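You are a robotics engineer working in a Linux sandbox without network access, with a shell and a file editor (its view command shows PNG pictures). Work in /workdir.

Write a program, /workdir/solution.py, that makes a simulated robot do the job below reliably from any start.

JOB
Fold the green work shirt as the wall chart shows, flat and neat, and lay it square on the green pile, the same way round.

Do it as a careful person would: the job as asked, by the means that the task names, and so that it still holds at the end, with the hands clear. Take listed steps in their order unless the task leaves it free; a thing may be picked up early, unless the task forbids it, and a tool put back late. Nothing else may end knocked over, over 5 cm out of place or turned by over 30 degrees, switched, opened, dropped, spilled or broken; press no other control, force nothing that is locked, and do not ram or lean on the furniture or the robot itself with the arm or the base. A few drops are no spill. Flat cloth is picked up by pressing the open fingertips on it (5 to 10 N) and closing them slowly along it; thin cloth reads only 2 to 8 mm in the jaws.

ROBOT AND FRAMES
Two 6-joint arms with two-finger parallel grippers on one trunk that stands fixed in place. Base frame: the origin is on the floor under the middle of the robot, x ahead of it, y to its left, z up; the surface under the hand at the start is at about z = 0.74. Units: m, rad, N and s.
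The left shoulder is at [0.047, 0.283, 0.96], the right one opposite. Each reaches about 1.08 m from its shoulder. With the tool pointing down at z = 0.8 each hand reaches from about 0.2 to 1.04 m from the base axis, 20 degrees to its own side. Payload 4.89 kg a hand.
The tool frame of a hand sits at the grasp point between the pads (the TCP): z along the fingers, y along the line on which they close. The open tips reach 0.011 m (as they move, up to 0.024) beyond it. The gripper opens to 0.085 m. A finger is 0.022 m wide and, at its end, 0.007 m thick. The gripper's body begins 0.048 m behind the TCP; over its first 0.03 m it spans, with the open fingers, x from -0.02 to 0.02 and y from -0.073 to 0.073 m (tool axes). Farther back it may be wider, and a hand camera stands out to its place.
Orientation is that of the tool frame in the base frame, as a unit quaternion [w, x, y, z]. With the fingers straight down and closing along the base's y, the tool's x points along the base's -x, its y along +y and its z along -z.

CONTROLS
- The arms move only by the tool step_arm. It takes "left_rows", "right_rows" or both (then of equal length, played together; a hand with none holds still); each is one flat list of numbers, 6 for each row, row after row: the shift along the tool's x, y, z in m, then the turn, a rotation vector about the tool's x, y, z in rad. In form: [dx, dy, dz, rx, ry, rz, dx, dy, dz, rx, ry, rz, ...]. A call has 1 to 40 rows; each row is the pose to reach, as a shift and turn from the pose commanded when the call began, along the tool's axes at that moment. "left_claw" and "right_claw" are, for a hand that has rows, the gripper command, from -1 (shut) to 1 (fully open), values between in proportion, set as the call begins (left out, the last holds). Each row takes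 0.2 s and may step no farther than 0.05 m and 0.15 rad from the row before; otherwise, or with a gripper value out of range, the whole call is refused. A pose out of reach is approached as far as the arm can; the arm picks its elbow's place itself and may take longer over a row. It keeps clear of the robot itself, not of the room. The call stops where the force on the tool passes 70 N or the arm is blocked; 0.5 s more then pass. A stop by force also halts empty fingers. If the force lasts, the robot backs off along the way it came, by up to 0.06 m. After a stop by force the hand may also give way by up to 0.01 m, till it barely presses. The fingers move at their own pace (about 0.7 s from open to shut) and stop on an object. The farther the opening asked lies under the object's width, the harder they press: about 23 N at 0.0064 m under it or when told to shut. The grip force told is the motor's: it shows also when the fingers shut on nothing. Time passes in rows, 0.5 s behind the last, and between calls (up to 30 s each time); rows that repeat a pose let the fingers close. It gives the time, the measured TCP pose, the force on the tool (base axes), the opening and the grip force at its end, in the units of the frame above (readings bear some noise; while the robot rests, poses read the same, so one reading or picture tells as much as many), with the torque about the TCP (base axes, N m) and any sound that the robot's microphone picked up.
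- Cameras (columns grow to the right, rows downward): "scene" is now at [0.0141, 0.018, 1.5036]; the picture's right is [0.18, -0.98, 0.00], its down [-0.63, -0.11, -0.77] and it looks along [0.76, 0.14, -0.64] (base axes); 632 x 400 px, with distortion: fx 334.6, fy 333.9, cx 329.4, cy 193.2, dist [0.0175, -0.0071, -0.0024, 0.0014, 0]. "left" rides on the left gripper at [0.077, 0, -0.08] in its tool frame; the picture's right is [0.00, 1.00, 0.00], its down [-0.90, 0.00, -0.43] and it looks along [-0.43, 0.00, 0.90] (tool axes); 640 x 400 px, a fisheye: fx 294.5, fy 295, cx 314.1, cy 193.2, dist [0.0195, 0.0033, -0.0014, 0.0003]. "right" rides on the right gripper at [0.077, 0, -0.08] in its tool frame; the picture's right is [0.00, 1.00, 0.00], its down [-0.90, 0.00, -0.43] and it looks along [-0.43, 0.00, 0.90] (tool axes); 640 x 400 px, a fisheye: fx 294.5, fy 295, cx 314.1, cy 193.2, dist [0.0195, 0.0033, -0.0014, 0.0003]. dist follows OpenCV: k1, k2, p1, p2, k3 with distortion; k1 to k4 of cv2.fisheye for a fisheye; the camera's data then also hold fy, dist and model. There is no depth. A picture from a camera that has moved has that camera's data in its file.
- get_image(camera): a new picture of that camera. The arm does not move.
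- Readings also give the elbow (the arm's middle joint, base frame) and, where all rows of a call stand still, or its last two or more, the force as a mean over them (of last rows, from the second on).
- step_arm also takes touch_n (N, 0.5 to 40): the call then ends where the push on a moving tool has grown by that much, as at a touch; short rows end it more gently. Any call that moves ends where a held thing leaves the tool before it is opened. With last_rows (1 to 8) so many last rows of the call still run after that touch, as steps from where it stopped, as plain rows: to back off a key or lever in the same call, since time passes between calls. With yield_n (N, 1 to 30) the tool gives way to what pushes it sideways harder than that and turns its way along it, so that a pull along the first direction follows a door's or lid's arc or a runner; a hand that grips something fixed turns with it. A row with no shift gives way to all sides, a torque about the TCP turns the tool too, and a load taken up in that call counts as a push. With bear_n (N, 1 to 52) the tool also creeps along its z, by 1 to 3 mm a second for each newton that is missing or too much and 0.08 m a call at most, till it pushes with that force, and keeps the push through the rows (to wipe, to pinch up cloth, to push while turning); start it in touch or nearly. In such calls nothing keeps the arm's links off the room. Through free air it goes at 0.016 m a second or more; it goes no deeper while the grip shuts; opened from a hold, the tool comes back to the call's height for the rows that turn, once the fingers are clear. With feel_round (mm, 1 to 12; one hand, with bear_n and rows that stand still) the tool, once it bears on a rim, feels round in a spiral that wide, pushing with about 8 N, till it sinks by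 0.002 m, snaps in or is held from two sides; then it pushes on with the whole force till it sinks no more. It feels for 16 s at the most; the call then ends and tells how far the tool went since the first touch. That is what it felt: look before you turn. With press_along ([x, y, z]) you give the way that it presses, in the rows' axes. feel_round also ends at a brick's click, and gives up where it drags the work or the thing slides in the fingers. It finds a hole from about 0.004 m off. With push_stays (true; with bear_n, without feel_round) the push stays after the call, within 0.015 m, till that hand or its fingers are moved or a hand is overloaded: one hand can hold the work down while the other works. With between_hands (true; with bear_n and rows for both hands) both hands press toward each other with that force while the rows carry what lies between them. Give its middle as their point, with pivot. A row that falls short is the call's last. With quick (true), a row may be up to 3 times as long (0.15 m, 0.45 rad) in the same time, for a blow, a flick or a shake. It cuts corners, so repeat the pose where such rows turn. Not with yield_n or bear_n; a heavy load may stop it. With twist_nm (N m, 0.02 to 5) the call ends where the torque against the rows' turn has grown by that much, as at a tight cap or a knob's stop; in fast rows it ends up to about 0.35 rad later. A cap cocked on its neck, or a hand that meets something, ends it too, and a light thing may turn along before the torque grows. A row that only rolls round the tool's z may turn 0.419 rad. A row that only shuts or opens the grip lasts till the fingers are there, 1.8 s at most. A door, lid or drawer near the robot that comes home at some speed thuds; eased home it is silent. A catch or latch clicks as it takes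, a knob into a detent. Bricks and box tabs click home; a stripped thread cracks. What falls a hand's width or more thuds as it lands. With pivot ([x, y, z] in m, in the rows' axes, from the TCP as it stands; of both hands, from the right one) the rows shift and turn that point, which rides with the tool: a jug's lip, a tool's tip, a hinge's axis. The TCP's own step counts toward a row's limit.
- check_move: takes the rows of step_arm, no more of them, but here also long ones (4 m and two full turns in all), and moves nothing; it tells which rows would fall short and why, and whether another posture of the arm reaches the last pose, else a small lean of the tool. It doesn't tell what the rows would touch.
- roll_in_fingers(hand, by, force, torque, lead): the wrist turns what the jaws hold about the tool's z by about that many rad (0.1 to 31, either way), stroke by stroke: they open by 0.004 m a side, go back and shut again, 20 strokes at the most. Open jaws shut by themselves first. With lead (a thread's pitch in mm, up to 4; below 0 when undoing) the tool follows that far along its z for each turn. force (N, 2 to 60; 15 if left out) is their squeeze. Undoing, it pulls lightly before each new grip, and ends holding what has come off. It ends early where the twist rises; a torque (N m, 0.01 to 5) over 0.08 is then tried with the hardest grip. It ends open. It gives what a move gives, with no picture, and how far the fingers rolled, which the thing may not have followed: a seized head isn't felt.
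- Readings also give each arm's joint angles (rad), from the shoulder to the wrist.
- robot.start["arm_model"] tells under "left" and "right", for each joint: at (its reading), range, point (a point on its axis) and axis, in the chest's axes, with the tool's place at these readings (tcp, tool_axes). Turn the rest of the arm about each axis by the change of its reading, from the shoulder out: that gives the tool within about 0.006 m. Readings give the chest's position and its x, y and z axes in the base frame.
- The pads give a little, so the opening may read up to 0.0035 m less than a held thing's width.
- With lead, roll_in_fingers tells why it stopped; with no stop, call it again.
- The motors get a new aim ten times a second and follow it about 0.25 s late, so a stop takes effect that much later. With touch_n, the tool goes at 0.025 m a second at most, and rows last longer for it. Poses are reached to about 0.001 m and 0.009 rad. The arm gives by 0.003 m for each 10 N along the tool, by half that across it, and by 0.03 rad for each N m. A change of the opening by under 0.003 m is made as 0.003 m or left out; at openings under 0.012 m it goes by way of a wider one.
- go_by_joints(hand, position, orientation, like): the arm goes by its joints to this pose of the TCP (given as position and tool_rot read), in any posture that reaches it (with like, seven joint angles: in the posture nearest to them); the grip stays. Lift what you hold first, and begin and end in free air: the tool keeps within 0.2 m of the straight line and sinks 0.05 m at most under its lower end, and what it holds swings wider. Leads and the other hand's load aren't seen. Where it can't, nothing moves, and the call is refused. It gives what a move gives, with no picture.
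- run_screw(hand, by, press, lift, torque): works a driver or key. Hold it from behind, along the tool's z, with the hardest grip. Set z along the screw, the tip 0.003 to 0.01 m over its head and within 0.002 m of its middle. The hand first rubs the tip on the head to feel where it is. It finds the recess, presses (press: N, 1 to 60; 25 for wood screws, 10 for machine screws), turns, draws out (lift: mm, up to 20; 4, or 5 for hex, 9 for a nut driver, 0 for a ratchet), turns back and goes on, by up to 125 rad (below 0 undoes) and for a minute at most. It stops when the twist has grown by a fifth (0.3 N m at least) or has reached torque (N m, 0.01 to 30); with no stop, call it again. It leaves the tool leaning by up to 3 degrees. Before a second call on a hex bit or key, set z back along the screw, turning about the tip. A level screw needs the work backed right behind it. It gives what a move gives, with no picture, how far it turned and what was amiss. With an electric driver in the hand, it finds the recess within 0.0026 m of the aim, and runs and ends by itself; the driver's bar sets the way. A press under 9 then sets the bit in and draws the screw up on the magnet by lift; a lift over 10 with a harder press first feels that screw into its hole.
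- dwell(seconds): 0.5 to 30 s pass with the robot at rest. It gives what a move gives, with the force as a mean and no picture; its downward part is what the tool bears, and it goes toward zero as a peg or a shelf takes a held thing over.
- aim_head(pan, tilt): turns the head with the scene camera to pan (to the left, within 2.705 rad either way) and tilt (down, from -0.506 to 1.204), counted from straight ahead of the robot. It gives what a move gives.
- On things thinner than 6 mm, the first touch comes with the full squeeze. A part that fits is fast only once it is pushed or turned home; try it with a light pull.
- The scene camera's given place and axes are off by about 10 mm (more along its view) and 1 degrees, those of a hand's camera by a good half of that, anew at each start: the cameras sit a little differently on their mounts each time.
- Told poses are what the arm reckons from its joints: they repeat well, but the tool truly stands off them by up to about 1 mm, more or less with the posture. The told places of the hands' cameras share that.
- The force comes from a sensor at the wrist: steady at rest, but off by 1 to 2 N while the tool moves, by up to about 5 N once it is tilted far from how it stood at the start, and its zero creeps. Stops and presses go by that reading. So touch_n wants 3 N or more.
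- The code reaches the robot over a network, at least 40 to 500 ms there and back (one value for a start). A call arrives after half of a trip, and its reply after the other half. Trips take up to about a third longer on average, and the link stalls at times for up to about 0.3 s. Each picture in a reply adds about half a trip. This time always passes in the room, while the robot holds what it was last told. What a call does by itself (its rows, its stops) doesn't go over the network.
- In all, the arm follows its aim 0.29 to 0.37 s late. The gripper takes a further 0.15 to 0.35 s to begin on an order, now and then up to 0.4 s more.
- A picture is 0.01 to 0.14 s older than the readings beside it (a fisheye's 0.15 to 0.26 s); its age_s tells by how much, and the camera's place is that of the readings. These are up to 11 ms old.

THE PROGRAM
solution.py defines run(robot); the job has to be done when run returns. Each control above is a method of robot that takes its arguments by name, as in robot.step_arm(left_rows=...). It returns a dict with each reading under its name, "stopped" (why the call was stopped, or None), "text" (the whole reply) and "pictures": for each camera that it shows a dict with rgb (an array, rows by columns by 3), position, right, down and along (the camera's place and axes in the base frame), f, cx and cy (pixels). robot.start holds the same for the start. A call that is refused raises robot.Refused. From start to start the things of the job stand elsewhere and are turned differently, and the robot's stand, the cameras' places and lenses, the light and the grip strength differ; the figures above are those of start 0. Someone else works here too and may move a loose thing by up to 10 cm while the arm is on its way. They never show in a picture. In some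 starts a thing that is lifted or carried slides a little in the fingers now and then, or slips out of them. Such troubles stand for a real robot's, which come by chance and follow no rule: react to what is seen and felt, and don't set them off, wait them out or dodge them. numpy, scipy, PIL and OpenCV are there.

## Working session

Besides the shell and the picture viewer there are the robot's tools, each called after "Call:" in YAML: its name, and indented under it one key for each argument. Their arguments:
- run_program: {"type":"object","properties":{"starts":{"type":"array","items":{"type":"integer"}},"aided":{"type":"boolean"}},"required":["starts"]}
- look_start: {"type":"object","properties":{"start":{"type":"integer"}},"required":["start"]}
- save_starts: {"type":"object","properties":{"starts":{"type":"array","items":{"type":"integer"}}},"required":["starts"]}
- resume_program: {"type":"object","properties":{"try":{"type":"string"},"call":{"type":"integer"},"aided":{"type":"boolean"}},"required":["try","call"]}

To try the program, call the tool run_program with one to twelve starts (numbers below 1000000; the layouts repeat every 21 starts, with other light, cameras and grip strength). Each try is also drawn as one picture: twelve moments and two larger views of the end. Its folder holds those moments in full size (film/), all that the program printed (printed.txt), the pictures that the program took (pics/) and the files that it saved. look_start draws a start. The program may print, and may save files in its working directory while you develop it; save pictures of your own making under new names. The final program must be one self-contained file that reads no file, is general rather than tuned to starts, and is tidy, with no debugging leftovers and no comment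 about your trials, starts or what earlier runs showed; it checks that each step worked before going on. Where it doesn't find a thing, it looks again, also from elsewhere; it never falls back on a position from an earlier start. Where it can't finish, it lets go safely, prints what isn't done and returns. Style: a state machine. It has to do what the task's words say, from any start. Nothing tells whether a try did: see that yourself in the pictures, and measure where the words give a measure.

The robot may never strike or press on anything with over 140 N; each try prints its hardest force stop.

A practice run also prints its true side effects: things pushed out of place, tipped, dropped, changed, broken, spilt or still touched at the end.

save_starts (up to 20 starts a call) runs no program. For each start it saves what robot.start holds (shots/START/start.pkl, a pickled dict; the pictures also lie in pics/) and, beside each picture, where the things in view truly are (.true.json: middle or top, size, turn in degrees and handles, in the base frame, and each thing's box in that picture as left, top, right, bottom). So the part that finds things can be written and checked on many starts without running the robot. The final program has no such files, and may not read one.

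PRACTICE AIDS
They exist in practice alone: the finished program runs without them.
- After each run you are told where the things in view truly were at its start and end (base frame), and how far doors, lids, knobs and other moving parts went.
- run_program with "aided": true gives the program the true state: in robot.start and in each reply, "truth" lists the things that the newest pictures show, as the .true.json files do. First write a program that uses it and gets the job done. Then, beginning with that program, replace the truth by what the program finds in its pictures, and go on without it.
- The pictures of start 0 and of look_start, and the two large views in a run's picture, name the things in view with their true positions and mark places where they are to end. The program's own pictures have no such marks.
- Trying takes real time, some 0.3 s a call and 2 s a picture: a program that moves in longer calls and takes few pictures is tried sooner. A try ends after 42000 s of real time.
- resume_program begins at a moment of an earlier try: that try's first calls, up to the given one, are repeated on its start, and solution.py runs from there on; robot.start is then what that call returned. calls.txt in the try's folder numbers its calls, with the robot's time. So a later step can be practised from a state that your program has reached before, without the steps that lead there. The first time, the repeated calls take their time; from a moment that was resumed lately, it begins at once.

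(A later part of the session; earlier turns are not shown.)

```bash
cd /workdir; cat src/s4*.py
```

```text
# ---------------------------------------------------------------- ways of the hands

QUARTER = np.pi / 2
CORNER_INSET, EDGE_INSET = 0.021, 0.018
LAY_SPEED = 0.25
NEAREST_X = 0.3


def vantage(hand, target, yaw=0.0, height=0.42):
    """An aim from which the hand's camera has a place in the middle of its clear field."""
    base, front = arm_base(hand)[:2], heading(yaw)
    place = base + unit(target - base) * np.clip(span(hand, target), 0.4, 0.76)
    ahead, aside = np.arctan(vec((target - place) @ front + 0.077, (target - place) @ left_of(front)) / (height + 0.1))
    return Aim(above(place, height), yaw, (ahead - 0.21) * front + aside / 2 * left_of(front))


class Hold:
    """Both hands on one edge of the cloth, the left one higher by rise. Its angle points from right to left."""

    def __init__(self, room, width, left_twist, right_twist, rise=0.0):
        self.room, self.width, self.twist = room, width, {LEFT: left_twist, RIGHT: right_twist}
        self.rise = {LEFT: rise, RIGHT: 0.0}

    def at(self, middle, height, angle=QUARTER, lean=(0.0, 0.0)):
        half = np.sqrt(self.width ** 2 - self.rise[LEFT] ** 2) / 2 * heading(angle)
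        places = {hand: middle + SIDE[hand] * half for hand in HANDS}
        return {hand: Aim(above(place, max(height + self.rise[hand], self.room.ground(place) + 0.022)),
                          angle + self.twist[hand], lean) for hand, place in places.items()}

    def lay(self, end, way, length, angle=QUARTER, floor=0.0, lean=0.0, drag=0.04, height=0.022):
        """Stops that lay a hanging sheet out along a way, trailing its lower edge by drag before it stays."""
        flat = length + 0.022 - height
        return [self.at(end - (flat + drag) * way, floor + length + 0.03, angle),
                self.at(end - (flat - 0.05) * way, floor + length - 0.03, angle),
                self.at(end - 0.4 * flat * way, floor + height + 0.44 * flat, angle),
                self.at(end - 0.05 * way, floor + height + 0.04, angle, -0.7 * lean * way),
                self.at(end, floor + height, angle, -lean * way)]


def fold_arc(room, grip, way, travel, end_height, lean):
    """Aims that carry a pinched edge over a fold, a given distance along a way."""
    aims = []
    for share in np.linspace(0, 1, 7)[1:]:
        place = grip.position[:2] + way * travel / 2 * (1 - np.cos(np.pi * share))
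        height = max(room.ground(place) + end_height, 0.38 * travel * np.sin(np.pi * share))
        aims.append(Aim(above(place, height), grip.yaw, -lean * way * share ** 1.5))
    return aims


def as_stops(paths):
    return [dict(zip(paths, aims)) for aims in zip(*paths.values())]


# ---------------------------------------------------------------- the job

class Job:
    """The state machine. Each state is a method that returns the next one, or None when all is done."""

    def __init__(self, robot):
        self.robot, self.room, self.eyes = robot, Room(), Eyes(robot)
        self.arms = Arms(robot, self.room)
        self.shirt_at, self.packet, self.shoulders, self.pile_home = None, None, None, None
        self.keeper, self.slides, self.failures = LEFT, 0, 0
        self.done, self.after_return = False, None

    def run(self, state):
        while state:
            try:
                state = state()
            except (Trouble, Unlike, self.robot.Refused) as problem:
                print(f'{state.__name__}: {problem}')
                self.failures += 1
                state = self.recovery(state, problem)
        print('The shirt lies folded on the pile.' if self.done else 'Not done: the shirt does not lie folded on the pile.')
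        if self.pile_is_away():
            print('Not done: the pile is not back in its place.')

    # -- helpers

    def spot(self, point, inward, inset, height=0.003, near=0.0):
        """A pinch at an inset from a tip or an edge, closing across the way into the cloth; deeper after a miss."""
        return Aim(above(point + (inset + 0.005 * self.arms.misses) * inward, height),
                   near + wrap(angle_of(inward) - near), level=True)

    def hanging(self, top, kind):
        """The depths under a point at which the head's camera sees a kind of surface, one for each small patch."""
        view, window = self.eyes.view('scene'), cells((-0.12, 0.1), (0.12, top[2] - TABLE), 0.005)
        points = (top + np.dstack([0 * window[..., 0], window * [1, -1]])).astype('f4')
        return window[opened(cv2.remap(view.kinds, *view.pixels(points), cv2.INTER_NEAREST) == kind, 1), 1]

    def look(self, targets, inward=0.0):
        """Views of a place by each of these hands, turned inward by an angle; they first let go of what they hold."""
        stop = {hand: vantage(hand, vec(*target), -SIDE[hand] * inward) for hand, target in targets.items()}
        if any(hand in self.arms.shut or self.arms.height(hand) < 0.15 for hand in stop):
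            self.arms.let_go(list(stop), [stop])
        else:
            self.arms.half_turns.update(dict.fromkeys(stop, 0.0))
            self.arms.move([stop], rest=2, opening=PINCH_OPENING)
        return [self.eyes.view(hand) for hand in stop]

    def inspect(self):
        """The shirt's shape where it was last known to lie, seen by both hands."""
        shape = Shape(self.look({hand: self.shirt_at + [0.0, 0.17 * SIDE[hand]] for hand in HANDS}, QUARTER), self.room)
        self.shirt_at = shape.middle
        return shape

    def middle_of_strip(self):
        room = self.room
        return vec(max(room.front + 0.3, 0.55), np.clip(-0.06, room.right() + 0.17, room.left - 0.3))

    def hem_hold(self, width=0.42):
        return Hold(self.room, width, -0.75 * np.pi, -0.25 * np.pi)

    # -- states

    def survey(self):
        """Calibrate the hand cameras and find the table, the pile and the shirt."""
        room, views = self.room, [self.eyes.first[hand] for hand in HANDS]
        for aside in (0.0, -0.08, 0.08):
            for stop in ({LEFT: Aim((0.46, 0.24 + aside, 1.16), 0.0, (-0.22, 0.0)),
                          RIGHT: Aim((0.52, -0.3 + aside, 1.18), 0.0, (-0.05, -0.1))},
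                         {LEFT: Aim((0.6, 0.2 + aside, 1.12), -1.5),
                          RIGHT: Aim((0.6, -0.26 + aside, 1.12), 1.5, (0.0, -0.15))}):
                self.arms.move([stop], rest=3)
                views += [self.eyes.view(hand) for hand in HANDS]
            if calibrate(views, self.eyes.mounts) and find_room(views, room):
                room.pile = find_pile(views, cells((room.front, room.wall), (room.back, 0.3)))
            if room.pile:
                break
        else:
            raise Unlike('the pile is not in sight')
        find_clutter(views, room)
        self.shirt_at = Shape(views, room).middle
        self.robot.aim_head(pan=angle_of(self.middle_of_strip()), tilt=0.62)
        return self.take_heap

    def doubled_hold(self):
        """The hold in which the shirt hangs doubled, and the stop at which it is stretched."""
        hold = Hold(self.room, 0.5, -1.1 * np.pi, 0.0)
        return hold, hold.at(vec(max(self.room.front + 0.18, 0.46), self.middle_of_strip()[1] + 0.03), 0.54)

    def take_heap(self):
        """The right hand takes the chest by its print, and the left hand the hem corner farthest from it."""
        shape = self.inspect()
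        gear = shape.find_print(0.025)
        expect(gear is not None, 'the print does not show')
        tip, inward = shape.tip(lambda points: np.linalg.norm(points - gear.middle, axis=1), 0.03)
        away = unit(gear.middle - tip)
        rim = shape.tip(lambda points: points @ away)[0] - gear.middle
        chest = gear.middle + (rim / 2 if norm(rim) < 0.08 else 0.0)
        hang = self.doubled_hold()[1]
        self.arms.pinch({LEFT: self.spot(tip - TAB[1] * left_of(inward), heading(angle_of(inward) + TAB[2]), TAB[0], 0.004, near=-1.0),
                         RIGHT: self.spot(chest, -away, 0.0, 0.012, near=2.0)},
                        [hang, {**hang, LEFT: self.hem_hold().at(self.middle_of_strip(), 0.7)[LEFT]}], TAB[3])
        return self.lay_half_folded

    def lay_doubled(self, least):
        """Stretch the shirt between the hands and lay it down, what hangs lowest nearest to the robot."""
        arms, room, (hold, hang) = self.arms, self.room, self.doubled_hold()
        low = min(arms.height(hand) for hand in HANDS)
        arms.move([{hand: arms.here(hand).shifted(0, 0, max(low + 0.15 - arms.height(hand), 0)) for hand in HANDS},
                   hang], 0.4, rest=2)
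        hold.width = arms.stretch(0.82) - 0.005
        expect(hold.width > least, 'the hands do not hold the right places')
        y, height = (min(room.left - 0.09, 0.25), 0.022) if hold.width < 0.635 else (room.left + 0.03, 0.18)
        x = min(max(room.front + 0.08, 0.36) + 0.49 - height, farthest_x(LEFT, y, 1.0))
        arms.move(hold.lay(vec(x, y - hold.width / 2), vec(1.0, 0.0), 0.43, height=height), LAY_SPEED)

    def lay_half_folded(self):
        """Stretched from a hem corner to the chest or the collar, the shirt hangs with its other hem corner lowest."""
        self.lay_doubled(0.52)
        return self.take_second_corner

    def take_second_corner(self):
        arms, held = self.arms, self.arms.place(LEFT)
        shape = Shape(self.look({RIGHT: held + [arms.height(LEFT) - 0.32, -0.25]}), self.room)
        tip, inward = shape.tip(lambda points: points @ heading(0.9 * np.pi))
        expect(0.35 < norm(tip - held) + arms.height(LEFT) < 0.56, 'the second hem corner has not come out')
        arms.pinch({RIGHT: self.spot(tip, inward, CORNER_INSET)}, [self.hem_hold().at(self.middle_of_strip(), 0.7)])
        return self.hang_by_hem

    def hang_by_hem(self):
        """Hung by both hem corners the shirt falls open; it is then laid chest up, hem toward the robot."""
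        arms, hold, middle = self.arms, self.hem_hold(), self.middle_of_strip()
        line = arms.place(LEFT) - arms.place(RIGHT)
        between = (arms.place(LEFT) + arms.place(RIGHT)) / 2
        hold.width = min(hold.width, norm(line))
        lifted = hold.at((between + middle) / 2, 0.45, QUARTER + wrap(angle_of(line) - QUARTER) / 2)
        hold.width = 0.41
        arms.move([{hand: arms.here(hand).shifted(0, 0, 0.15) for hand in HANDS}, lifted, hold.at(middle, 0.76)], 0.4, rest=2)
        hold.width = arms.stretch(0.53)
        expect(0.4 < hold.width < 0.497, 'the hands do not hold the two hem corners')
        hold.width -= 0.005
        pale = self.hanging((arms.position[LEFT] + arms.position[RIGHT]) / 2, PALE)
        if (abs(pale - PRINT_AT - 0.02) < 0.1).sum() > 64:
            return self.swap_hands
        stops = hold.lay(vec(NEAREST_X, middle[1]), vec(-1.0, 0.0), COLLAR_AT, drag=0.06, height=0.14)
        arms.move(stops[:1], 0.35)
        arms.move(stops[1:], LAY_SPEED)
        return self.take_shoulder

    def side_hold(self, width=0.58):
        """The hold by a hem corner and its shoulder, and where the hands' middle ends laying the shirt."""
        end = vec(max(self.room.front + 0.08, 0.39), self.room.left - 0.04 - width / 2)
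        return Hold(self.room, width, -np.pi, 0.0, FIRST_RISE), end

    def take_shoulder(self):
        """The right hand moves from its corner to where the first side fold meets the shoulder."""
        arms, hem = self.arms, self.arms.place(LEFT)
        shape = Shape(self.look({RIGHT: hem + [0.46, -0.2]}), self.room)
        gear = shape.find_print(CLOTH_HEIGHT)
        expect(gear is not None, 'the chest does not show')
        up, left = vec(1.0, 0.0), vec(0.0, 1.0)
        collar = shape.tip(lambda points: points @ (up + 0.15 * left))[0]
        rim = shape.outline[shape.free & ((shape.outline - collar) @ left > 0.02)]
        rim = rim[abs(np.linalg.norm(rim - collar, axis=1) - COLLAR_TO_FOLD) < 0.003]
        expect(len(rim) and norm(collar - gear.middle - [COLLAR_AT - PRINT_AT, 0.07]) < 0.06,
               'the shoulder does not lie open')
        grip = self.spot(rim[np.argmax(rim @ up)], -up, EDGE_INSET, near=np.pi)
        hold, end = self.side_hold()
        stops = hold.lay(end, -up, 0.5)
        arms.pinch({RIGHT: grip}, [stops[0], stops[-1]])
        return self.lay_face_down

    def lay_face_down(self):
        """Hung by hem corner and shoulder, the shirt is laid chest down, and that side is folded in."""
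        arms, (hold, end) = self.arms, self.side_hold()
        line = arms.place(LEFT) - arms.place(RIGHT)
        between, angle = (arms.place(LEFT) + arms.place(RIGHT)) / 2, np.pi + wrap(angle_of(line) - np.pi)
        hold.width = min(norm(line), 0.57)
        goal = vec(self.middle_of_strip()[0] + 0.08, end[1] - 0.01)
        arms.move([hold.at(between + (goal - between) * share, height, angle + (QUARTER - angle) * share)
                   for share, height in ((0.0, 0.12), (0.25, 0.38), (0.6, 0.54), (1.0, 0.56))], 0.4, rest=2)
        hold, end = self.side_hold(arms.stretch(0.71) - 0.01)
        expect(0.57 < hold.width < 0.68, 'the hands do not hold hem corner and shoulder')
        across = vec(1.0, 0.0)
        stops = hold.lay(end, -across, 0.5, drag=0.02)
        for aim in (stop[LEFT] for stop in stops):
            aim.position[0] = min(aim.position[0], farthest_x(LEFT, aim.position[1], 1.0))
        shoulder, corner = stops[-1][RIGHT], stops[-1][LEFT]
        stops += [{RIGHT: shoulder, LEFT: Aim(above(corner.position[:2] + share * (FIRST_RISE + 0.01) * across, height),
                                              corner.yaw, -lean * across)}
                  for share, height, lean in ((0.65, 0.052, 0.4), (1.0, 0.022, 0.6))]
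        arms.move(stops[:1], 0.35)
        arms.move(stops[1:], LAY_SPEED)
        self.shirt_at = end + [0.2, -0.02]
        return self.smooth_first_side

    def measure_from_hem(self, shape):
        """For a shirt with its hem to the left: the near hem corner and the ways to the collar and across."""
        corner = shape.tip(lambda points: points @ vec(-1.0, 1.0))[0]
        point, up = shape.edge(corner, vec(0.0, -1.0), vec(-1.0, 0.0), 0.05, 0.5)
        across = left_of(up)
        hem = shape.profile(point, across, -up, 0.03, 0.25)
        expect(len(hem) >= 6, 'the hem is not in sight')
        return point - up * np.median(hem[:, 1]), up, across

    def smooth_first_side(self):
        """The left hand moves from the corner to the fold. Lifted by the fold, side and sleeve fall smooth."""
        arms, shoulder = self.arms, self.arms.place(RIGHT)
        shape = Shape(self.look({LEFT: self.shirt_at + [-0.05, 0.2]}, QUARTER), self.room)
        origin, up, across = self.measure_from_hem(shape)
        expect(0.3 < (shape.tip(lambda points: points @ (across - up))[0] - origin) @ across < 0.4,
               'the first side is not folded in')
        grip = self.spot(origin + 0.016 * up, across, 0.015).turned(-QUARTER)
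        hem = grip.position[:2]
        end = vec(min(hem[0], shoulder[0]) - 0.02, (hem[1] + shoulder[1]) / 2)
        stops = Hold(self.room, norm(hem - shoulder), -np.pi, 0.0).lay(end, vec(-1.0, 0.0), 0.24, lean=0.5, drag=0.025)
< truncated lines 271-341 >
... = -np.median(sides[0]), np.median(sides[1])
        expect(abs(far - near - STRIP_WIDTH) < 0.035, 'the packet is not of the right width')
        self.shirt_at = point + across * (near + far) / 2 + up * FOLDED_LENGTH / 2
        self.packet = Box(self.shirt_at, angle_of(up), FOLDED_LENGTH, far - near)
        if self.lack_of_room() > 0.015:
            return self.make_room
        if norm(self.shift_into_reach()) > 0.025:
            return self.fetch_pile
        self.shoulders = {}
        for hand in HANDS:
            aside = self.packet.at(0.0, -SIDE[hand] * (self.packet.width / 2 - SH_GRIP[0]))
            rim = shape.profile(aside, across, up, -0.01, 0.011)[:, 1]
            expect(len(rim) and 0.12 < np.median(rim) < 0.19, 'the shoulders do not lie flat')
            self.shoulders[hand] = aside + np.median(rim) * up
        return self.turn_over

    def shift_into_reach(self):
        """How far the pile must be slid, first sideways and then toward the robot, for the left hand to reach over it."""
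        room, pile = self.room, self.room.pile
        place, steps = pile.at(pile.length / 2, pile.width / 2 - 0.03), np.arange(0.0, 0.5, 0.005)
        shift = vec(0.0, 0.0)
        for way, most in ((pile.across, room.left - 0.43 - room.right()),
                          (-pile.along, pile.middle[0] - pile.length / 2 - max(room.front - 0.09, 0.35))):
            if span(LEFT, place + shift) > 1.02:
                needed = next((step for step in steps if span(LEFT, place + shift + step * way) < 0.98), most)
                shift += max(min(needed, most), 0.0) * way
        return shift

    def lack_of_room(self):
        """How far the packet must go to the left to lie clear of the pile, once that is within reach."""
        pile_edge = self.room.right() + self.shift_into_reach()[1]
        corners = self.packet.corners()[:, 1]
        return min(pile_edge + 0.05 - corners.min(), self.room.left - 0.035 - corners.max())

    def folded_edge(self, inset):
        """Pinches across the packet's folded edge, at an inset from its sides, and the hold that they make."""
        packet = self.packet
        grips = {hand: self.spot(packet.at(-packet.length / 2, -SIDE[hand] * (packet.width / 2 - inset)), packet.along,
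                                 0.012, 0.01, near=-QUARTER).turned(SIDE[hand] * QUARTER) for hand in HANDS}
        return grips, Hold(self.room, packet.width - 2 * inset, -np.pi, -2 * np.pi)

    def make_room(self):
        """The packet is drawn to the left by its folded edge."""
        packet, (grips, hold) = self.packet, self.folded_edge(0.04)
        start, lack = packet.at(0.012 - packet.length / 2, 0.0), self.lack_of_room()
        stops = [hold.at(start, 0.03, packet.angle + 3 * QUARTER),
                 hold.at(start + [0.0, lack - 0.015], 0.024, np.pi, (0.0, -0.5))]
        self.arms.pinch(grips, stops[1:])
        self.arms.move(stops, 0.2)
        self.arms.strokes = dict.fromkeys(HANDS, vec(0.0, 0.05, 0.004))
        self.shirt_at = packet.middle + [0.0, lack]
        return self.measure_packet

    def slide_pile(self, shift, lean):
        """The right hand's open fingers push the pile square to one side, as far as the shift goes that way."""
        arms, pile = self.arms, self.room.pile
        expect(self.slides < 8, 'the pile does not go where it is pushed')
        self.slides += 1
        way, size = max(((sign * way, size) for way, size in ((pile.along, pile.length), (pile.across, pile.width))
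                         for sign in (-1, 1)), key=lambda side: side[0] @ shift)
        touch, travel = pile.middle - (size / 2 + 0.011) * way, float(way @ shift)

        def at(distance, height):
            return {RIGHT: Aim(above(touch + distance * way, height), angle_of(way), lean * way, level=True)}
        arms.move([{LEFT: vantage(LEFT, vec(0.55, 0.35), -QUARTER)}])
        _, short, arms.half_turns = arms.choose_half_turns([at(-0.02, -0.002), at(travel, -0.002)])
        expect(short < 0.02, 'the side of the pile is out of reach')
        arms.move([at(0.0, 0.16), at(-0.02, 0.07), at(-0.02, -0.002)], 0.35, opening=FULL_OPENING)
        self.room.pile = pile.following(Print(pile.gear.middle + travel * way, pile.gear.height, pile.gear.spin))
        arms.move([at(distance, -0.002) for distance in np.linspace(0, travel, 2 + int(travel / 0.06))], 0.1)
        arms.move([at(travel - 0.02, 0.004), at(travel - 0.03, 0.16)], 0.25)

    def fetch_pile(self):
        if self.pile_home is None:
            self.pile_home = self.room.pile.middle
        self.slide_pile(self.shift_into_reach(), 0.0)
        return self.measure_packet

    def turn_over(self):
        """Lifted by shoulders and hem together, the packet is laid on the pile chest up, its fold first."""
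        arms, pile, packet = self.arms, self.room.pile, self.packet
        grips = {hand: Aim(above(point - SH_GRIP[1] * packet.along, 0.007), packet.angle + QUARTER, -SH_TILT * packet.along, True)
                 for hand, point in self.shoulders.items()}
        line = grips[LEFT].position[:2] - grips[RIGHT].position[:2]
        hold, angle = Hold(self.room, norm(line) + TURN_SLACK, -np.pi, -np.pi), packet.angle + 3 * QUARTER
        start = grips[RIGHT].position[:2] + line / 2
        down = hold.lay(pile.at(TURN_END, 0.0), pile.along, TURN_LENGTH, pile.angle + QUARTER,
                        pile.gear.height, lean=TURN_LEAN, drag=TURN_DRAG, height=TURN_H)
        over = start - 0.26 * packet.along
        lift = [hold.at(start - 0.03 * packet.along, 0.12, angle), hold.at(over, 0.39, angle),
                hold.at((over + pile.at(-0.18, 0.0)) / 2, 0.4, (angle + pile.angle + QUARTER) / 2), down[0]]
        arms.pinch(grips, [lift[1], down[0], down[-1]], SH_GRIP[2])
        arms.move(lift, 0.3, rest=2)
        arms.move(down[1:], 0.2)
        arms.strokes = dict.fromkeys(HANDS, np.r_[TURN_STROKE[0] * pile.along, TURN_STROKE[1]])
        return self.check

    def look_at_pile(self):
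        middle = self.room.pile.middle
        return self.look({LEFT: middle + [-0.05, 0.3], RIGHT: middle})

    def check(self):
        """The print must lie flat and in the middle on top of the pile, and no cloth may hang out."""
        pile, views = self.room.pile, self.look_at_pile()
        grid = cells(pile.middle - 0.3, pile.middle + 0.3)
        gear = find_print(views, grid, pile.gear.height + 0.02)
        expect(gear and gear.spin is not None, 'the chest does not lie flat on top')
        out = footprint(views, grid, gear.height) & ~pile.covers(grid, 0.025)
        expect(abs(pile.local(gear.middle) - [-0.011, 0.0]).max() < 0.035 and out.sum() * CELL ** 2 < 0.001,
               'the shirt does not lie square on the pile')
        pile.gear, self.done, self.after_return = gear, True, None
        return self.return_pile

    def pile_is_away(self):
        return self.pile_home is not None and norm(self.pile_home - self.room.pile.middle) > 0.025

    def return_pile(self):
        """If the pile has been slid, it goes back to its place."""
        if not self.pile_is_away():
            return self.after_return
        self.slide_pile(self.pile_home - self.room.pile.middle, 0.5)
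        self.find_pile_again(self.look_at_pile())
        return self.return_pile

    # -- when something goes wrong

    def recovery(self, state, problem):
        """The state to go on with after a problem."""
        arms, held = self.arms, [hand for hand in HANDS if self.arms.holds(hand)]
        arms.strokes.clear()
        if state == self.survey or self.failures > MOST_FAILURES + 2:
            return None
        if self.failures > MOST_FAILURES or state == self.clear_up:
            return self.give_up
        if state in (self.make_room, self.fetch_pile, self.turn_over):
            state = self.measure_packet
        if isinstance(problem, Missed) and arms.misses <= 2 or not isinstance(problem, Unlike) and not arms.shut and state in (
                self.fold_second_side, self.fold_hem_up, self.measure_packet, self.check, self.return_pile):
            return state
        arms.misses = 0
        if state == self.return_pile:
            return None
        if arms.state['time'] > MOST_TIME:
            return self.give_up
        if state == self.check or self.pile_is_away():
            self.after_return = self.take_packet if state == self.check else self.take_any
            return self.clear_up
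        if not held or state in (self.take_heap, self.take_any, self.take_second_corner):
            self.shirt_at = self.middle_of_strip()
            return self.take_any
        if RIGHT in held and state in (self.hang_by_hem, self.swap_hands, self.fold_hem_up):
            return self.hand_over
        if state != self.lay_diagonal or self.keeper not in held:
            self.keeper = held[0]
        return self.take_tail

    def aside(self, hand):
        """A stop that takes a hand out of the other's way."""
        return {hand: Aim(above((0.5, self.middle_of_strip()[1] + 0.42 * SIDE[hand]), 0.42), -SIDE[hand] * QUARTER)}

    def hang_from(self, hand):
        """The other hand lets go, and the shirt is hung from this one alone."""
        arms, middle = self.arms, self.middle_of_strip()
        arms.let_go([OTHER[hand]], [self.aside(OTHER[hand])])
        arms.move([{hand: arms.here(hand).shifted(0, 0, max(0.3 - arms.height(hand), 0))}, self.hung(hand)], 0.4, rest=2)

    def hung(self, hand):
        return {hand: Aim(above(self.middle_of_strip() + [0.0, 0.04 * SIDE[hand]], 0.82), -SIDE[hand] * QUARTER)}

    def put_down(self, hand):
        """Lay the shirt down in the free strip, the held point at its near left."""
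        self.hang_from(hand)
        middle = self.shirt_at = self.middle_of_strip()
        self.arms.move([{hand: Aim(above(middle + shift, height), -SIDE[hand] * QUARTER)}
                        for shift, height in (((0.15, -0.02), 0.75), ((0.1, 0.0), 0.3), ((-0.18, 0.1), 0.03))], LAY_SPEED)

    def hand_over(self):
        """The right hand lays its hem corner down for the left hand to take."""
        self.put_down(RIGHT)
        return self.take_any

    def take_any(self):
        """Begin afresh: the left hand takes the shirt by the tip that points its way."""
        shape, front = self.inspect(), self.room.front
        tip, inward = shape.tip(lambda points: points @ heading(0.87 * np.pi) - (points[:, 0] < max(front + 0.015, 0.25)), 0.03)
        self.arms.move([self.aside(RIGHT)])
        self.arms.pinch({LEFT: self.spot(tip, inward, CORNER_INSET, 0.005, near=-1.0)},
                        [self.hung(LEFT), {LEFT: self.hem_hold().at(self.middle_of_strip(), 0.7)[LEFT]}])
        self.keeper = LEFT
        return self.take_tail

    def take_packet(self):
        """Begin afresh with a badly folded shirt that lies on or next to the pile."""
        chest = self.room.pile.at(0.04, 0.03)
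        self.arms.move([self.aside(LEFT)])
        self.arms.pinch({RIGHT: self.spot(chest, vec(0.0, 1.0), 0.0, self.room.pile.gear.height + 0.012)}, [self.hung(RIGHT)])
        self.keeper = RIGHT
        return self.take_tail

    def take_tail(self):
        """What hangs lowest from one hand is a hem corner or a sleeve: it is trailed out on the table."""
        arms, hand = self.arms, self.keeper
        expect(arms.state['time'] < MOST_TIME, 'the shirt does not come open')
        self.hang_from(hand)
        length = self.hanging(arms.position[hand], GREEN).max(initial=0.4)
        start = vec(max(self.room.front + 0.04, 0.36), self.middle_of_strip()[1] - 0.04 * SIDE[hand])
        end = start + [0.34, 0.17 * SIDE[hand]]
        arms.move([{hand: Aim(above(start, min(length + 0.03, 0.8)), -SIDE[hand] * QUARTER)}], 0.35)
        arms.move([{hand: Aim(above(end, length - 0.27), -SIDE[hand] * QUARTER)}], LAY_SPEED)
        return self.pinch_tail

    def pinch_tail(self):
        """The free hand takes the tail. After two rounds the hands hold a hem corner and the opposite sleeve."""
        arms, hand, kept = self.arms, OTHER[self.keeper], self.arms.place(self.keeper)
        way = unit(vec(-2.0, SIDE[hand]))
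        tip, inward = Shape(self.look({hand: kept + 0.33 * way}), self.room).tip(lambda points: points @ way)
        long = arms.height(self.keeper) > 0.39
        arms.pinch({hand: self.spot(tip, inward, CORNER_INSET, 0.004, near=-SIDE[hand])},
                   [self.doubled_hold()[1] if long else self.hung(hand)])
        self.keeper = hand
        return self.lay_diagonal if long else self.take_tail

    def lay_diagonal(self):
        self.lay_doubled(0.68)
        return self.take_collar

    def take_collar(self):
        """With the diagonal laid down, the tip on the near right is the collar, if the left hand has the hem."""
        arms = self.arms
        shape = Shape(self.look({RIGHT: arms.place(LEFT) + [-0.22, -0.5]}), self.room)
        tip, inward = shape.tip(lambda points: points @ heading(-0.886 * np.pi))
        arms.pinch({RIGHT: self.spot(tip, inward, CORNER_INSET, 0.004, near=1.0)}, [self.doubled_hold()[1]])
        return self.lay_half_folded

    def swap_hands(self):
        """The chest faces the robot: the hem is laid down lengthwise, so that the hands can change corners."""
        hold, middle = self.hem_hold(), self.middle_of_strip()
        self.shirt_at = middle = vec(max(self.room.front + 0.29, 0.56), middle[1])
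        self.arms.move([hold.at(middle + [0.0, -0.05], 0.7, 0.0)], 0.3)
        self.arms.move([hold.at(middle + [0.0, aside], height, 0.0) for aside, height in ((-0.07, 0.24), (0.15, 0.03))], LAY_SPEED)
        return self.take_hem

    def take_hem(self):
        shape = self.inspect()
        self.arms.pinch({hand: self.spot(*shape.tip(lambda points: points @ vec(-0.6 * SIDE[hand], 1.0)), CORNER_INSET,
                                         near=-1.0 if hand == LEFT else 4.0) for hand in HANDS},
                        [self.hem_hold().at(self.middle_of_strip(), 0.7)])
        return self.hang_by_hem

    def clear_up(self):
        """Set down what is held and take the hands away."""
        for hand in HANDS:
            if self.arms.holds(hand) and self.arms.height(hand) > 0.1:
                self.put_down(hand)
                break
        self.arms.let_go(HANDS)
        return self.return_pile

    def give_up(self):
        self.after_return = None
        return self.clear_up


TAB = (0.015, 0.008, -0.1, 0.036)
MOST_FAILURES, MOST_TIME = 6, 400
FIRST_RISE, STRIP_WIDTH, SIDE_LOSS, HEM_LOSS, HEM_LEAN = 0.055, 0.275, {LEFT: 0.035, RIGHT: 0.035}, 0.02, 0.5
HEM_GRIP, HEM_END, HEM_H, HEM_STROKE = (0.028, 0.014, 0.04), 0.622, 0.03, (0.06, -0.004)
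SH_GRIP, SH_TILT = (0.03, 0.02, 0.05), 0.15
TURN_SLACK, TURN_END, TURN_LENGTH, TURN_DRAG, TURN_LEAN, TURN_H, TURN_STROKE = 0.0, 0.10, 0.285, 0.005, 0.4, 0.026, (0.08, -0.003)


def run(robot):
    job = Job(robot)
    job.run(job.survey)
```

```bash
cd /workdir; sed -n 268,345p src/s4_states.py
```

```text
        hem = grip.position[:2]
        end = vec(min(hem[0], shoulder[0]) - 0.02, (hem[1] + shoulder[1]) / 2)
        stops = Hold(self.room, norm(hem - shoulder), -np.pi, 0.0).lay(end, vec(-1.0, 0.0), 0.24, lean=0.5, drag=0.025)
        arms.pinch({LEFT: grip}, [stops[0], stops[-1]])
        arms.move([{hand: arms.here(hand).shifted(0.03, 0, 0.05) for hand in HANDS}, *stops], LAY_SPEED)
        arms.strokes = dict.fromkeys(HANDS, vec(-0.05, 0.0, 0.0))
        return self.fold_second_side

    def fold_second_side(self):
        """The far hem corner and the far sleeve are carried over toward the robot."""
        shape = self.inspect()
        origin, up, across = self.measure_from_hem(shape)
        corner = shape.tip(lambda points: points @ (across - up))[0]
        sleeve = shape.tip(lambda points: points @ (across + 0.25 * up))
        expect(0.32 < (corner - origin) @ across < 0.4 and 0.41 < (sleeve[0] - origin) @ across < 0.56
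               and not shape.find_print(CLOTH_HEIGHT), 'the shirt does not lie face down with one side in')
        grips = {LEFT: self.spot(corner + 0.014 * up, -across, 0.02, near=-np.pi).turned(QUARTER),
                 RIGHT: self.spot(*sleeve, 0.024, near=np.pi).turned(-QUARTER)}
        stops = as_stops({hand: fold_arc(self.room, grip, -across,
                                         2 * ((grip.position[:2] - origin) @ across - STRIP_WIDTH) - SIDE_LOSS[hand], 0.024, 0.6)
                          for hand, grip in grips.items()})
        self.arms.pinch(grips, stops[2::3])
        self.arms.move(stops, LAY_SPEED)
        self.arms.strokes = dict.fromkeys(HANDS, np.r_[-0.05 * across, 0.0])
        self.shirt_at = origin + up * COLLAR_AT / 2 + across * STRIP_WIDTH / 2
        return self.fold_hem_up

    def fold_hem_up(self):
        """Both hem corners are carried over to the shoulders."""
        arms, shape = self.arms, self.inspect()
        origin, up, across = self.measure_from_hem(shape)
        widths = shape.profile(origin, up, across, 0.03, 0.45)[:, 1]
        expect(len(widths) >= 20 and np.percentile(abs(widths - STRIP_WIDTH), 90) < 0.035,
               'the sides are not folded to width')
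        corners = [self.spot(shape.tip(lambda points: points @ (sign * across - up))[0] - sign * HEM_GRIP[0] * across,
                             up, HEM_GRIP[1], 0.005).turned(QUARTER) for sign in (-1, 1)]
        hem_end = HEM_END
        plans = []
        for grips in (dict(zip(HANDS, corners)), dict(zip(HANDS, corners[::-1]))):
            paths = {hand: fold_arc(self.room, grip, up, hem_end - 2 * (grip.position[:2] - origin) @ up - HEM_LOSS, HEM_H, HEM_LEAN)
                     for hand, grip in grips.items()}
            drag = max(0.0, *(span(hand, path[-1].position) - 1.03 for hand, path in paths.items())) * 1.15
            if drag:
                paths = {hand: [grips[hand].shifted(*(-up * (drag + 0.02)), 0.07 + 0.55 * drag)]
                         + [aim.shifted(*(-up * drag), 0) for aim in path[1:]] for hand, path in paths.items()}
            stops = as_stops(paths)
            plans.append((arms.choose_half_turns([grips, *stops[2::3]])[0] + 5 * drag, grips, stops, drag))
        _, grips, stops, drag = min(plans, key=lambda plan: plan[0])
        arms.pinch(grips, stops[2::3], HEM_GRIP[2])
        arms.move([{hand: arms.here(hand).shifted(0, 0, 0.05) for hand in HANDS}, *stops], LAY_SPEED)
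        arms.strokes = dict.fromkeys(HANDS, np.r_[HEM_STROKE[0] * up, HEM_STROKE[1]])
        self.shirt_at = origin + up * (COLLAR_AT - FOLDED_LENGTH / 2 - drag) + across * STRIP_WIDTH / 2
        return self.measure_packet

    def find_pile_again(self, views):
        """The pile may have been moved; keep the newer sight of it if it is a clear one."""
        pile = self.room.pile
        gear = find_print(views, cells(pile.middle - 0.22, pile.middle + 0.22), pile.gear.height)
        if gear and gear.spin is not None:
            self.room.pile = pile.following(gear)

    def measure_packet(self):
        """Find the packet by its folded edge, and see whether both hands can lay it on the pile."""
        room = self.room
        views = self.look({LEFT: self.shirt_at + [0.0, 0.12],
                           RIGHT: (self.shirt_at + [0.0, -0.25] + room.pile.middle) / 2}, QUARTER)
        self.find_pile_again(views)
        shape = Shape(views, room)
        corner = shape.tip(lambda points: points @ vec(-1.0, 1.0))[0]
        point, across = shape.edge(corner, vec(1.0, 0.0), vec(0.0, 1.0), 0.03, 0.24)
        up = -left_of(across)
        sides = [shape.profile(point, up, sign * across, 0.02, 0.14)[:, 1] for sign in (-1, 1)]
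        expect(min(len(side) for side in sides) >= 5, 'the packet is not in sight')
        near, far = -np.median(sides[0]), np.median(sides[1])
        expect(abs(far - near - STRIP_WIDTH) < 0.035, 'the packet is not of the right width')
        self.shirt_at = point + across * (near + far) / 2 + up * FOLDED_LENGTH / 2
        self.packet = Box(self.shirt_at, angle_of(up), FOLDED_LENGTH, far - near)
        if self.lack_of_room() > 0.015:
```

```bash
cd /workdir; cat src/s3_motion.py
```

```text
# ---------------------------------------------------------------- motion

PINCH_OPENING, FULL_OPENING = 0.045, 0.085
CLOTH_STIFFNESS = 150.0
LEANS = np.array([(0.0, 0.0)] + [size * heading(a) for size in np.arange(0.12, 1.5, 0.12)
                                 for a in np.linspace(0, 2 * np.pi, 8 + 2 * int(size * 14), endpoint=False)])


class Aim:
    """Where the fingertips go, the hand's yaw, the lean wished for, and whether it must be kept along the jaws."""

    def __init__(self, position, yaw, lean=(0.0, 0.0), level=False):
        self.position, self.yaw, self.lean, self.level = np.asarray(position, float), yaw, vec(*lean), level

    def turned(self, angle):
        return Aim(self.position, self.yaw + angle, self.lean, self.level)

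    def shifted(self, x, y, z):
        return Aim(self.position + [x, y, z], self.yaw, self.lean, self.level)


class Arms:
    """Plans and plays the moves of both arms, clear of the room and of each other.

    A stop is a dict with an Aim for each hand that moves. While a hand holds cloth, the half turns
    chosen at its pinch are added to the yaw of its aims.
    """

    def __init__(self, robot, room):
        self.robot, self.room, self.state = robot, room, dict(robot.start)
        self.position, self.lean = {}, {}
        self.yaw, self.half_turns = dict.fromkeys(HANDS, 0.0), dict.fromkeys(HANDS, 0.0)
        self.shut, self.strokes, self.misses = set(), {}, 0
        for hand in HANDS:
            self.read_pose(hand, with_turn=True)

    def measured(self, hand):
        w, x, y, z = self.state[hand + '_tool_rot']
        frame = Rotation.from_quat([x, y, z, w]).as_matrix()
        return self.state[hand + '_position'] + FINGERTIP * frame[:, 2], frame

    def read_pose(self, hand, with_turn=False):
        self.position[hand], frame = self.measured(hand)
        if with_turn:
            lean = self.lean[hand] = unit(frame[:2, 2]) * np.arccos(np.clip(-frame[2, 2], -1, 1))
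            self.yaw[hand] += wrap(angle_of(-(turn([-lean[1], lean[0], 0]) @ frame)[:, 0]) - self.yaw[hand])

    def frame(self, hand):
        return tool_frame(self.yaw[hand], self.lean[hand])

    def place(self, hand):
        return self.position[hand][:2]

    def height(self, hand):
        return self.position[hand][2] - TABLE

    def here(self, hand):
        return Aim(self.position[hand], self.yaw[hand] - self.half_turns[hand], self.lean[hand])

    def holds(self, hand):
        return hand in self.shut and 0.0006 < self.state[hand + '_gripper_width'] < 0.03

    def balls(self, hand):
        return arm_shape(hand, self.position[hand], self.frame(hand)[None])[0][0]

    def best_lean(self, hand, aim, others=None, previous=None):
        """The lean that suits an aim best: (lean, the arm's balls, shortfall in m, cost)."""
        if aim.level:
            closing = left_of(heading(aim.yaw))
            leans = np.arange(-1.0, 1.01, 0.05)[:, None] * heading(aim.yaw) + (aim.lean @ closing) * closing
        else:
            leans = np.vstack([LEANS, aim.lean])
        balls, stretch, sideways, roll = arm_shape(hand, aim.position, tool_frame(aim.yaw, leans))
        gap = (self.room.clearance(balls[:, 2:-1]) - BALL_RADII[2:-1]).min(1)
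        roll += 2 * np.pi * np.round((angle_of(aim.position - arm_base(hand)) - aim.yaw - roll) / (2 * np.pi))
        short = np.maximum(stretch - STRETCH, 0) * 3 + np.maximum(0.19 - stretch, 0) + np.maximum(-gap, 0)
        short += 0.2 * np.maximum(abs(sideways) - 0.88, 0) + 0.1 * np.maximum(abs(roll) - 2.98, 0)
        crowding = np.maximum(0.015 - gap, 0)
        if others is not None:
            squares = (balls ** 2).sum(2)[:, :, None] + (others ** 2).sum(1) - 2 * balls @ others.T
            apart = (np.sqrt(np.maximum(squares, 0)) - BALL_RADII[:, None] - BALL_RADII).min((1, 2))
            short += np.maximum(0.015 - apart, 0)
            crowding += 0.5 * np.maximum(0.05 - apart, 0)
        cost = 200 * short + 12 * crowding + 8 * np.maximum(stretch - 0.78, 0) + ((leans - aim.lean) ** 2).sum(1)
        if previous is not None:
            cost += 0.3 * ((leans - previous) ** 2).sum(1)
        best = np.argmin(cost)
        return leans[best], balls[best], short[best], cost[best]

    def settle(self, stop, previous=None):
        """Leans for the hands at one stop: (leans, shortfall, cost)."""
        balls = {hand: None if hand in stop else self.balls(hand) for hand in HANDS}
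        found = {}
        for hand in (list(stop) * 2)[:2 * len(stop) - 1]:
            found[hand] = self.best_lean(hand, stop[hand], balls[OTHER[hand]], previous and previous[hand])
            balls[hand] = found[hand][1]
        return ({hand: f[0] for hand, f in found.items()},
                sum(f[2] for f in found.values()), sum(f[3] for f in found.values()))

    def choose_half_turns(self, stops):
        """Half a turn makes no difference to a pinch: (cost, shortfall at the pinch, half turns that suit best)."""
        choices, weights = [], vec(4.0, *[1.0] * (len(stops) - 1))
        for hand, first in stops[0].items():
            scored = []
            for extra in np.pi * np.arange(-3, 4):
                if abs(first.yaw + extra - angle_of(first.position - arm_base(hand))) < 3.3:
                    cost = weights @ [self.best_lean(hand, stop[hand].turned(extra))[3] for stop in stops]
                    scored.append((cost + 0.04 * abs(first.yaw + extra - self.yaw[hand]), extra))
            choices.append(sorted(scored)[:2])
        results = []
        for choice in itertools.product(*choices):
            extras = {**self.half_turns, **{hand: extra for hand, (_, extra) in zip(stops[0], choice)}}
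            settled = [self.settle({hand: aim.turned(extras[hand]) for hand, aim in stop.items()}) for stop in stops]
            turning = sum(abs(aim.yaw + extras[hand] - self.yaw[hand]) for hand, aim in stops[0].items())
            results.append((weights @ [s[2] for s in settled] + 0.04 * turning, settled[0][1], extras))
        return min(results, key=lambda result: result[0])

    def move(self, stops, speed=0.5, wait=0, rest=0, opening=None):
        """Take the hands through the stops together, with still rows before (wait) and after (rest)."""
        hands = list(stops[0])
        track = {hand: [(self.position[hand], self.yaw[hand], self.lean[hand])] * (1 + wait) for hand in hands}
        for stop in stops:
            stop = {hand: stop[hand].turned(self.half_turns[hand]) for hand in hands}
            begin = {hand: track[hand][-1] for hand in hands}
            legs = int(np.ceil(max(max(norm(stop[hand].position - begin[hand][0]) / 0.2,
                                       abs(stop[hand].yaw - begin[hand][1]), 0.01) for hand in hands)))
            for leg in range(1, legs + 1):
                t = leg / legs
                now = {hand: Aim(begin[hand][0] * (1 - t) + aim.position * t, begin[hand][1] * (1 - t) + aim.yaw * t,
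                                 aim.lean * t, aim.level and leg == legs) for hand, aim in stop.items()}
                last = {hand: track[hand][-1] for hand in hands}
                leans = self.settle(now, {hand: last[hand][2] for hand in hands})[0]
                ends = {hand: (now[hand].position, now[hand].yaw, leans[hand]) for hand in hands}
                rows = max(max(norm(ends[hand][0] - last[hand][0]) / (0.2 * speed),
                               np.hypot(ends[hand][1] - last[hand][1], norm(ends[hand][2] - last[hand][2])) / 0.33)
                           for hand in hands)
                rows = max(1, int(np.ceil(rows - 0.03)))
                for hand in hands:
                    track[hand] += [tuple(a + (b - a) * row / rows for a, b in zip(last[hand], ends[hand]))
                                    for row in range(1, rows + 1)]
        track = {hand: track[hand][1:] + track[hand][-1:] * rest for hand in hands}
        for first in range(0, len(track[hands[0]]), 40):
            self.play({hand: poses[first:first + 40] for hand, poses in track.items()}, opening)
        if rest:
            for hand in hands:
                self.read_pose(hand)

    def play(self, track, opening=None, **feel):
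        """One call: rows for a track of poses. With a stop by feel, the hands must not turn in it."""
        call = dict(feel)
        for hand, poses in track.items():
            start = self.frame(hand)
            origin = self.position[hand] - FINGERTIP * start[:, 2]
            frames = [tool_frame(yaw, lean) for _, yaw, lean in poses]
            rows = np.array([np.r_[start.T @ (pose[0] - FINGERTIP * frame[:, 2] - origin), turn_between(start, frame)]
                             for pose, frame in zip(poses, frames)])
            steps = np.diff(np.vstack([np.zeros(6), rows]), axis=0).reshape(-1, 2, 3)
            if (np.linalg.norm(steps, axis=2) > [0.049, 0.148]).any():
                call['quick'] = True
            call[hand + '_rows'] = rows.ravel().tolist()
            if hand in self.shut:
                call[hand + '_claw'] = -1.0
            elif opening:
                call[hand + '_claw'] = float(np.clip(opening / 0.0425 - 1, -1, 1))
        self.state.update(self.robot.step_arm(**call))
        trouble = None if feel else self.state['stopped']
        if trouble and 'left the tool' in trouble and not self.shut:
            for hand in track:
                self.read_pose(hand, with_turn=True)
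            return self.move([{hand: Aim(*poses[-1]) for hand, poses in track.items()}], 0.3, opening=opening)
        for hand, poses in track.items():
            self.position[hand], self.yaw[hand], self.lean[hand] = poses[-1]
            if not feel and not trouble and norm(self.measured(hand)[0] - self.position[hand]) > 0.025:
                trouble = f'the {hand} hand fell short of its aim'
        for hand in track:
            if feel or trouble:
                self.read_pose(hand, with_turn=bool(trouble))
        empty = [hand for hand in self.shut if not self.holds(hand) and not ('bear_n' in feel and hand in track)]
        if empty or trouble:
            raise Trouble(f'the {empty[0]} hand is empty' if empty else trouble)

    def within_reach(self, hand, aim):
        """The aim, turned a little if the hand cannot reach it as it is."""
        for twist in (0.0, 0.2, -0.2, 0.4, -0.4):
            if min(self.best_lean(hand, aim.turned(twist + extra))[2] for extra in np.pi * np.arange(-2, 3)) < 0.005:
                return aim.turned(twist)
        return aim

    def pinch(self, spots, later=(), opening=PINCH_OPENING):
        """Press the open fingertips on the cloth at these aims and shut them; later are the stops to come."""
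        spots = {hand: self.within_reach(hand, aim) for hand, aim in spots.items()}
        _, short, half_turns = self.choose_half_turns([spots, *later])
        if short > 0.02:
            raise Unlike('the cloth is out of reach')
        self.half_turns = half_turns
        self.move([{hand: aim.shifted(0, 0, rise) for hand, aim in spots.items()} for rise in (0.11, 0.03, 0.006, -0.002)],
                  speed=0.55, opening=opening)
        if min(self.state[hand + '_wrist_force'][2] for hand in spots) < 3.0:
            self.press(spots)
        self.shut.update(spots)
        self.press(spots)
        for hand in spots:
            if not 0.0018 < self.state[hand + '_gripper_width'] < 0.03:
                self.misses += 1
                raise Missed(f'the {hand} hand did not catch the cloth')
        self.misses = 0

    def press(self, hands):
        self.play({hand: [(self.position[hand], self.yaw[hand], self.lean[hand])] for hand in hands}, bear_n=6.5)

    def let_go(self, hands, then=()):
        """Open these hands, make the stroke that smooths what they held, lift them and go on to further stops."""
        self.shut.difference_update(hands)
        self.half_turns.update(dict.fromkeys(hands, 0.0))
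        strokes = {hand: self.strokes.pop(hand, -0.03 * self.frame(hand)[:, 2]) for hand in hands}
        clear = {hand: self.here(hand).shifted(*stroke) for hand, stroke in strokes.items()}
        line = self.place(LEFT) - self.place(RIGHT)
        apart = unit(line) * np.clip(0.16 - norm(line) / 2, 0.0, 0.08)
        self.move([clear, {hand: aim.shifted(*(SIDE[hand] * apart), 0.09) for hand, aim in clear.items()}, *then],
                  wait=3, rest=2 * bool(then), opening=PINCH_OPENING)

    def tension(self):
        """The pull between the hands (N) and their distance."""
        line = self.position[LEFT] - self.position[RIGHT]
        forces = vec(*self.state['right_wrist_force']) - self.state['left_wrist_force']
        return float(forces @ unit(line)) / 2, norm(line)

    def stretch(self, most):
        """Part the hands till the cloth between them is taut; gives the distance at which it barely is."""
        for _ in range(3):
            pull, distance = self.tension()
            if pull > 2.0 or distance > most - 0.004:
                break
            way = unit(self.position[LEFT] - self.position[RIGHT])
            steps = np.linspace(0, (most - distance) / 2, 6)[1:]
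            self.play({hand: [(self.position[hand] + SIDE[hand] * step * way, self.yaw[hand], self.lean[hand])
                              for step in steps] for hand in HANDS}, touch_n=3.0)
        pull, distance = self.tension()
        return distance - max(pull - 1.2, 0.0) / CLOTH_STIFFNESS
```

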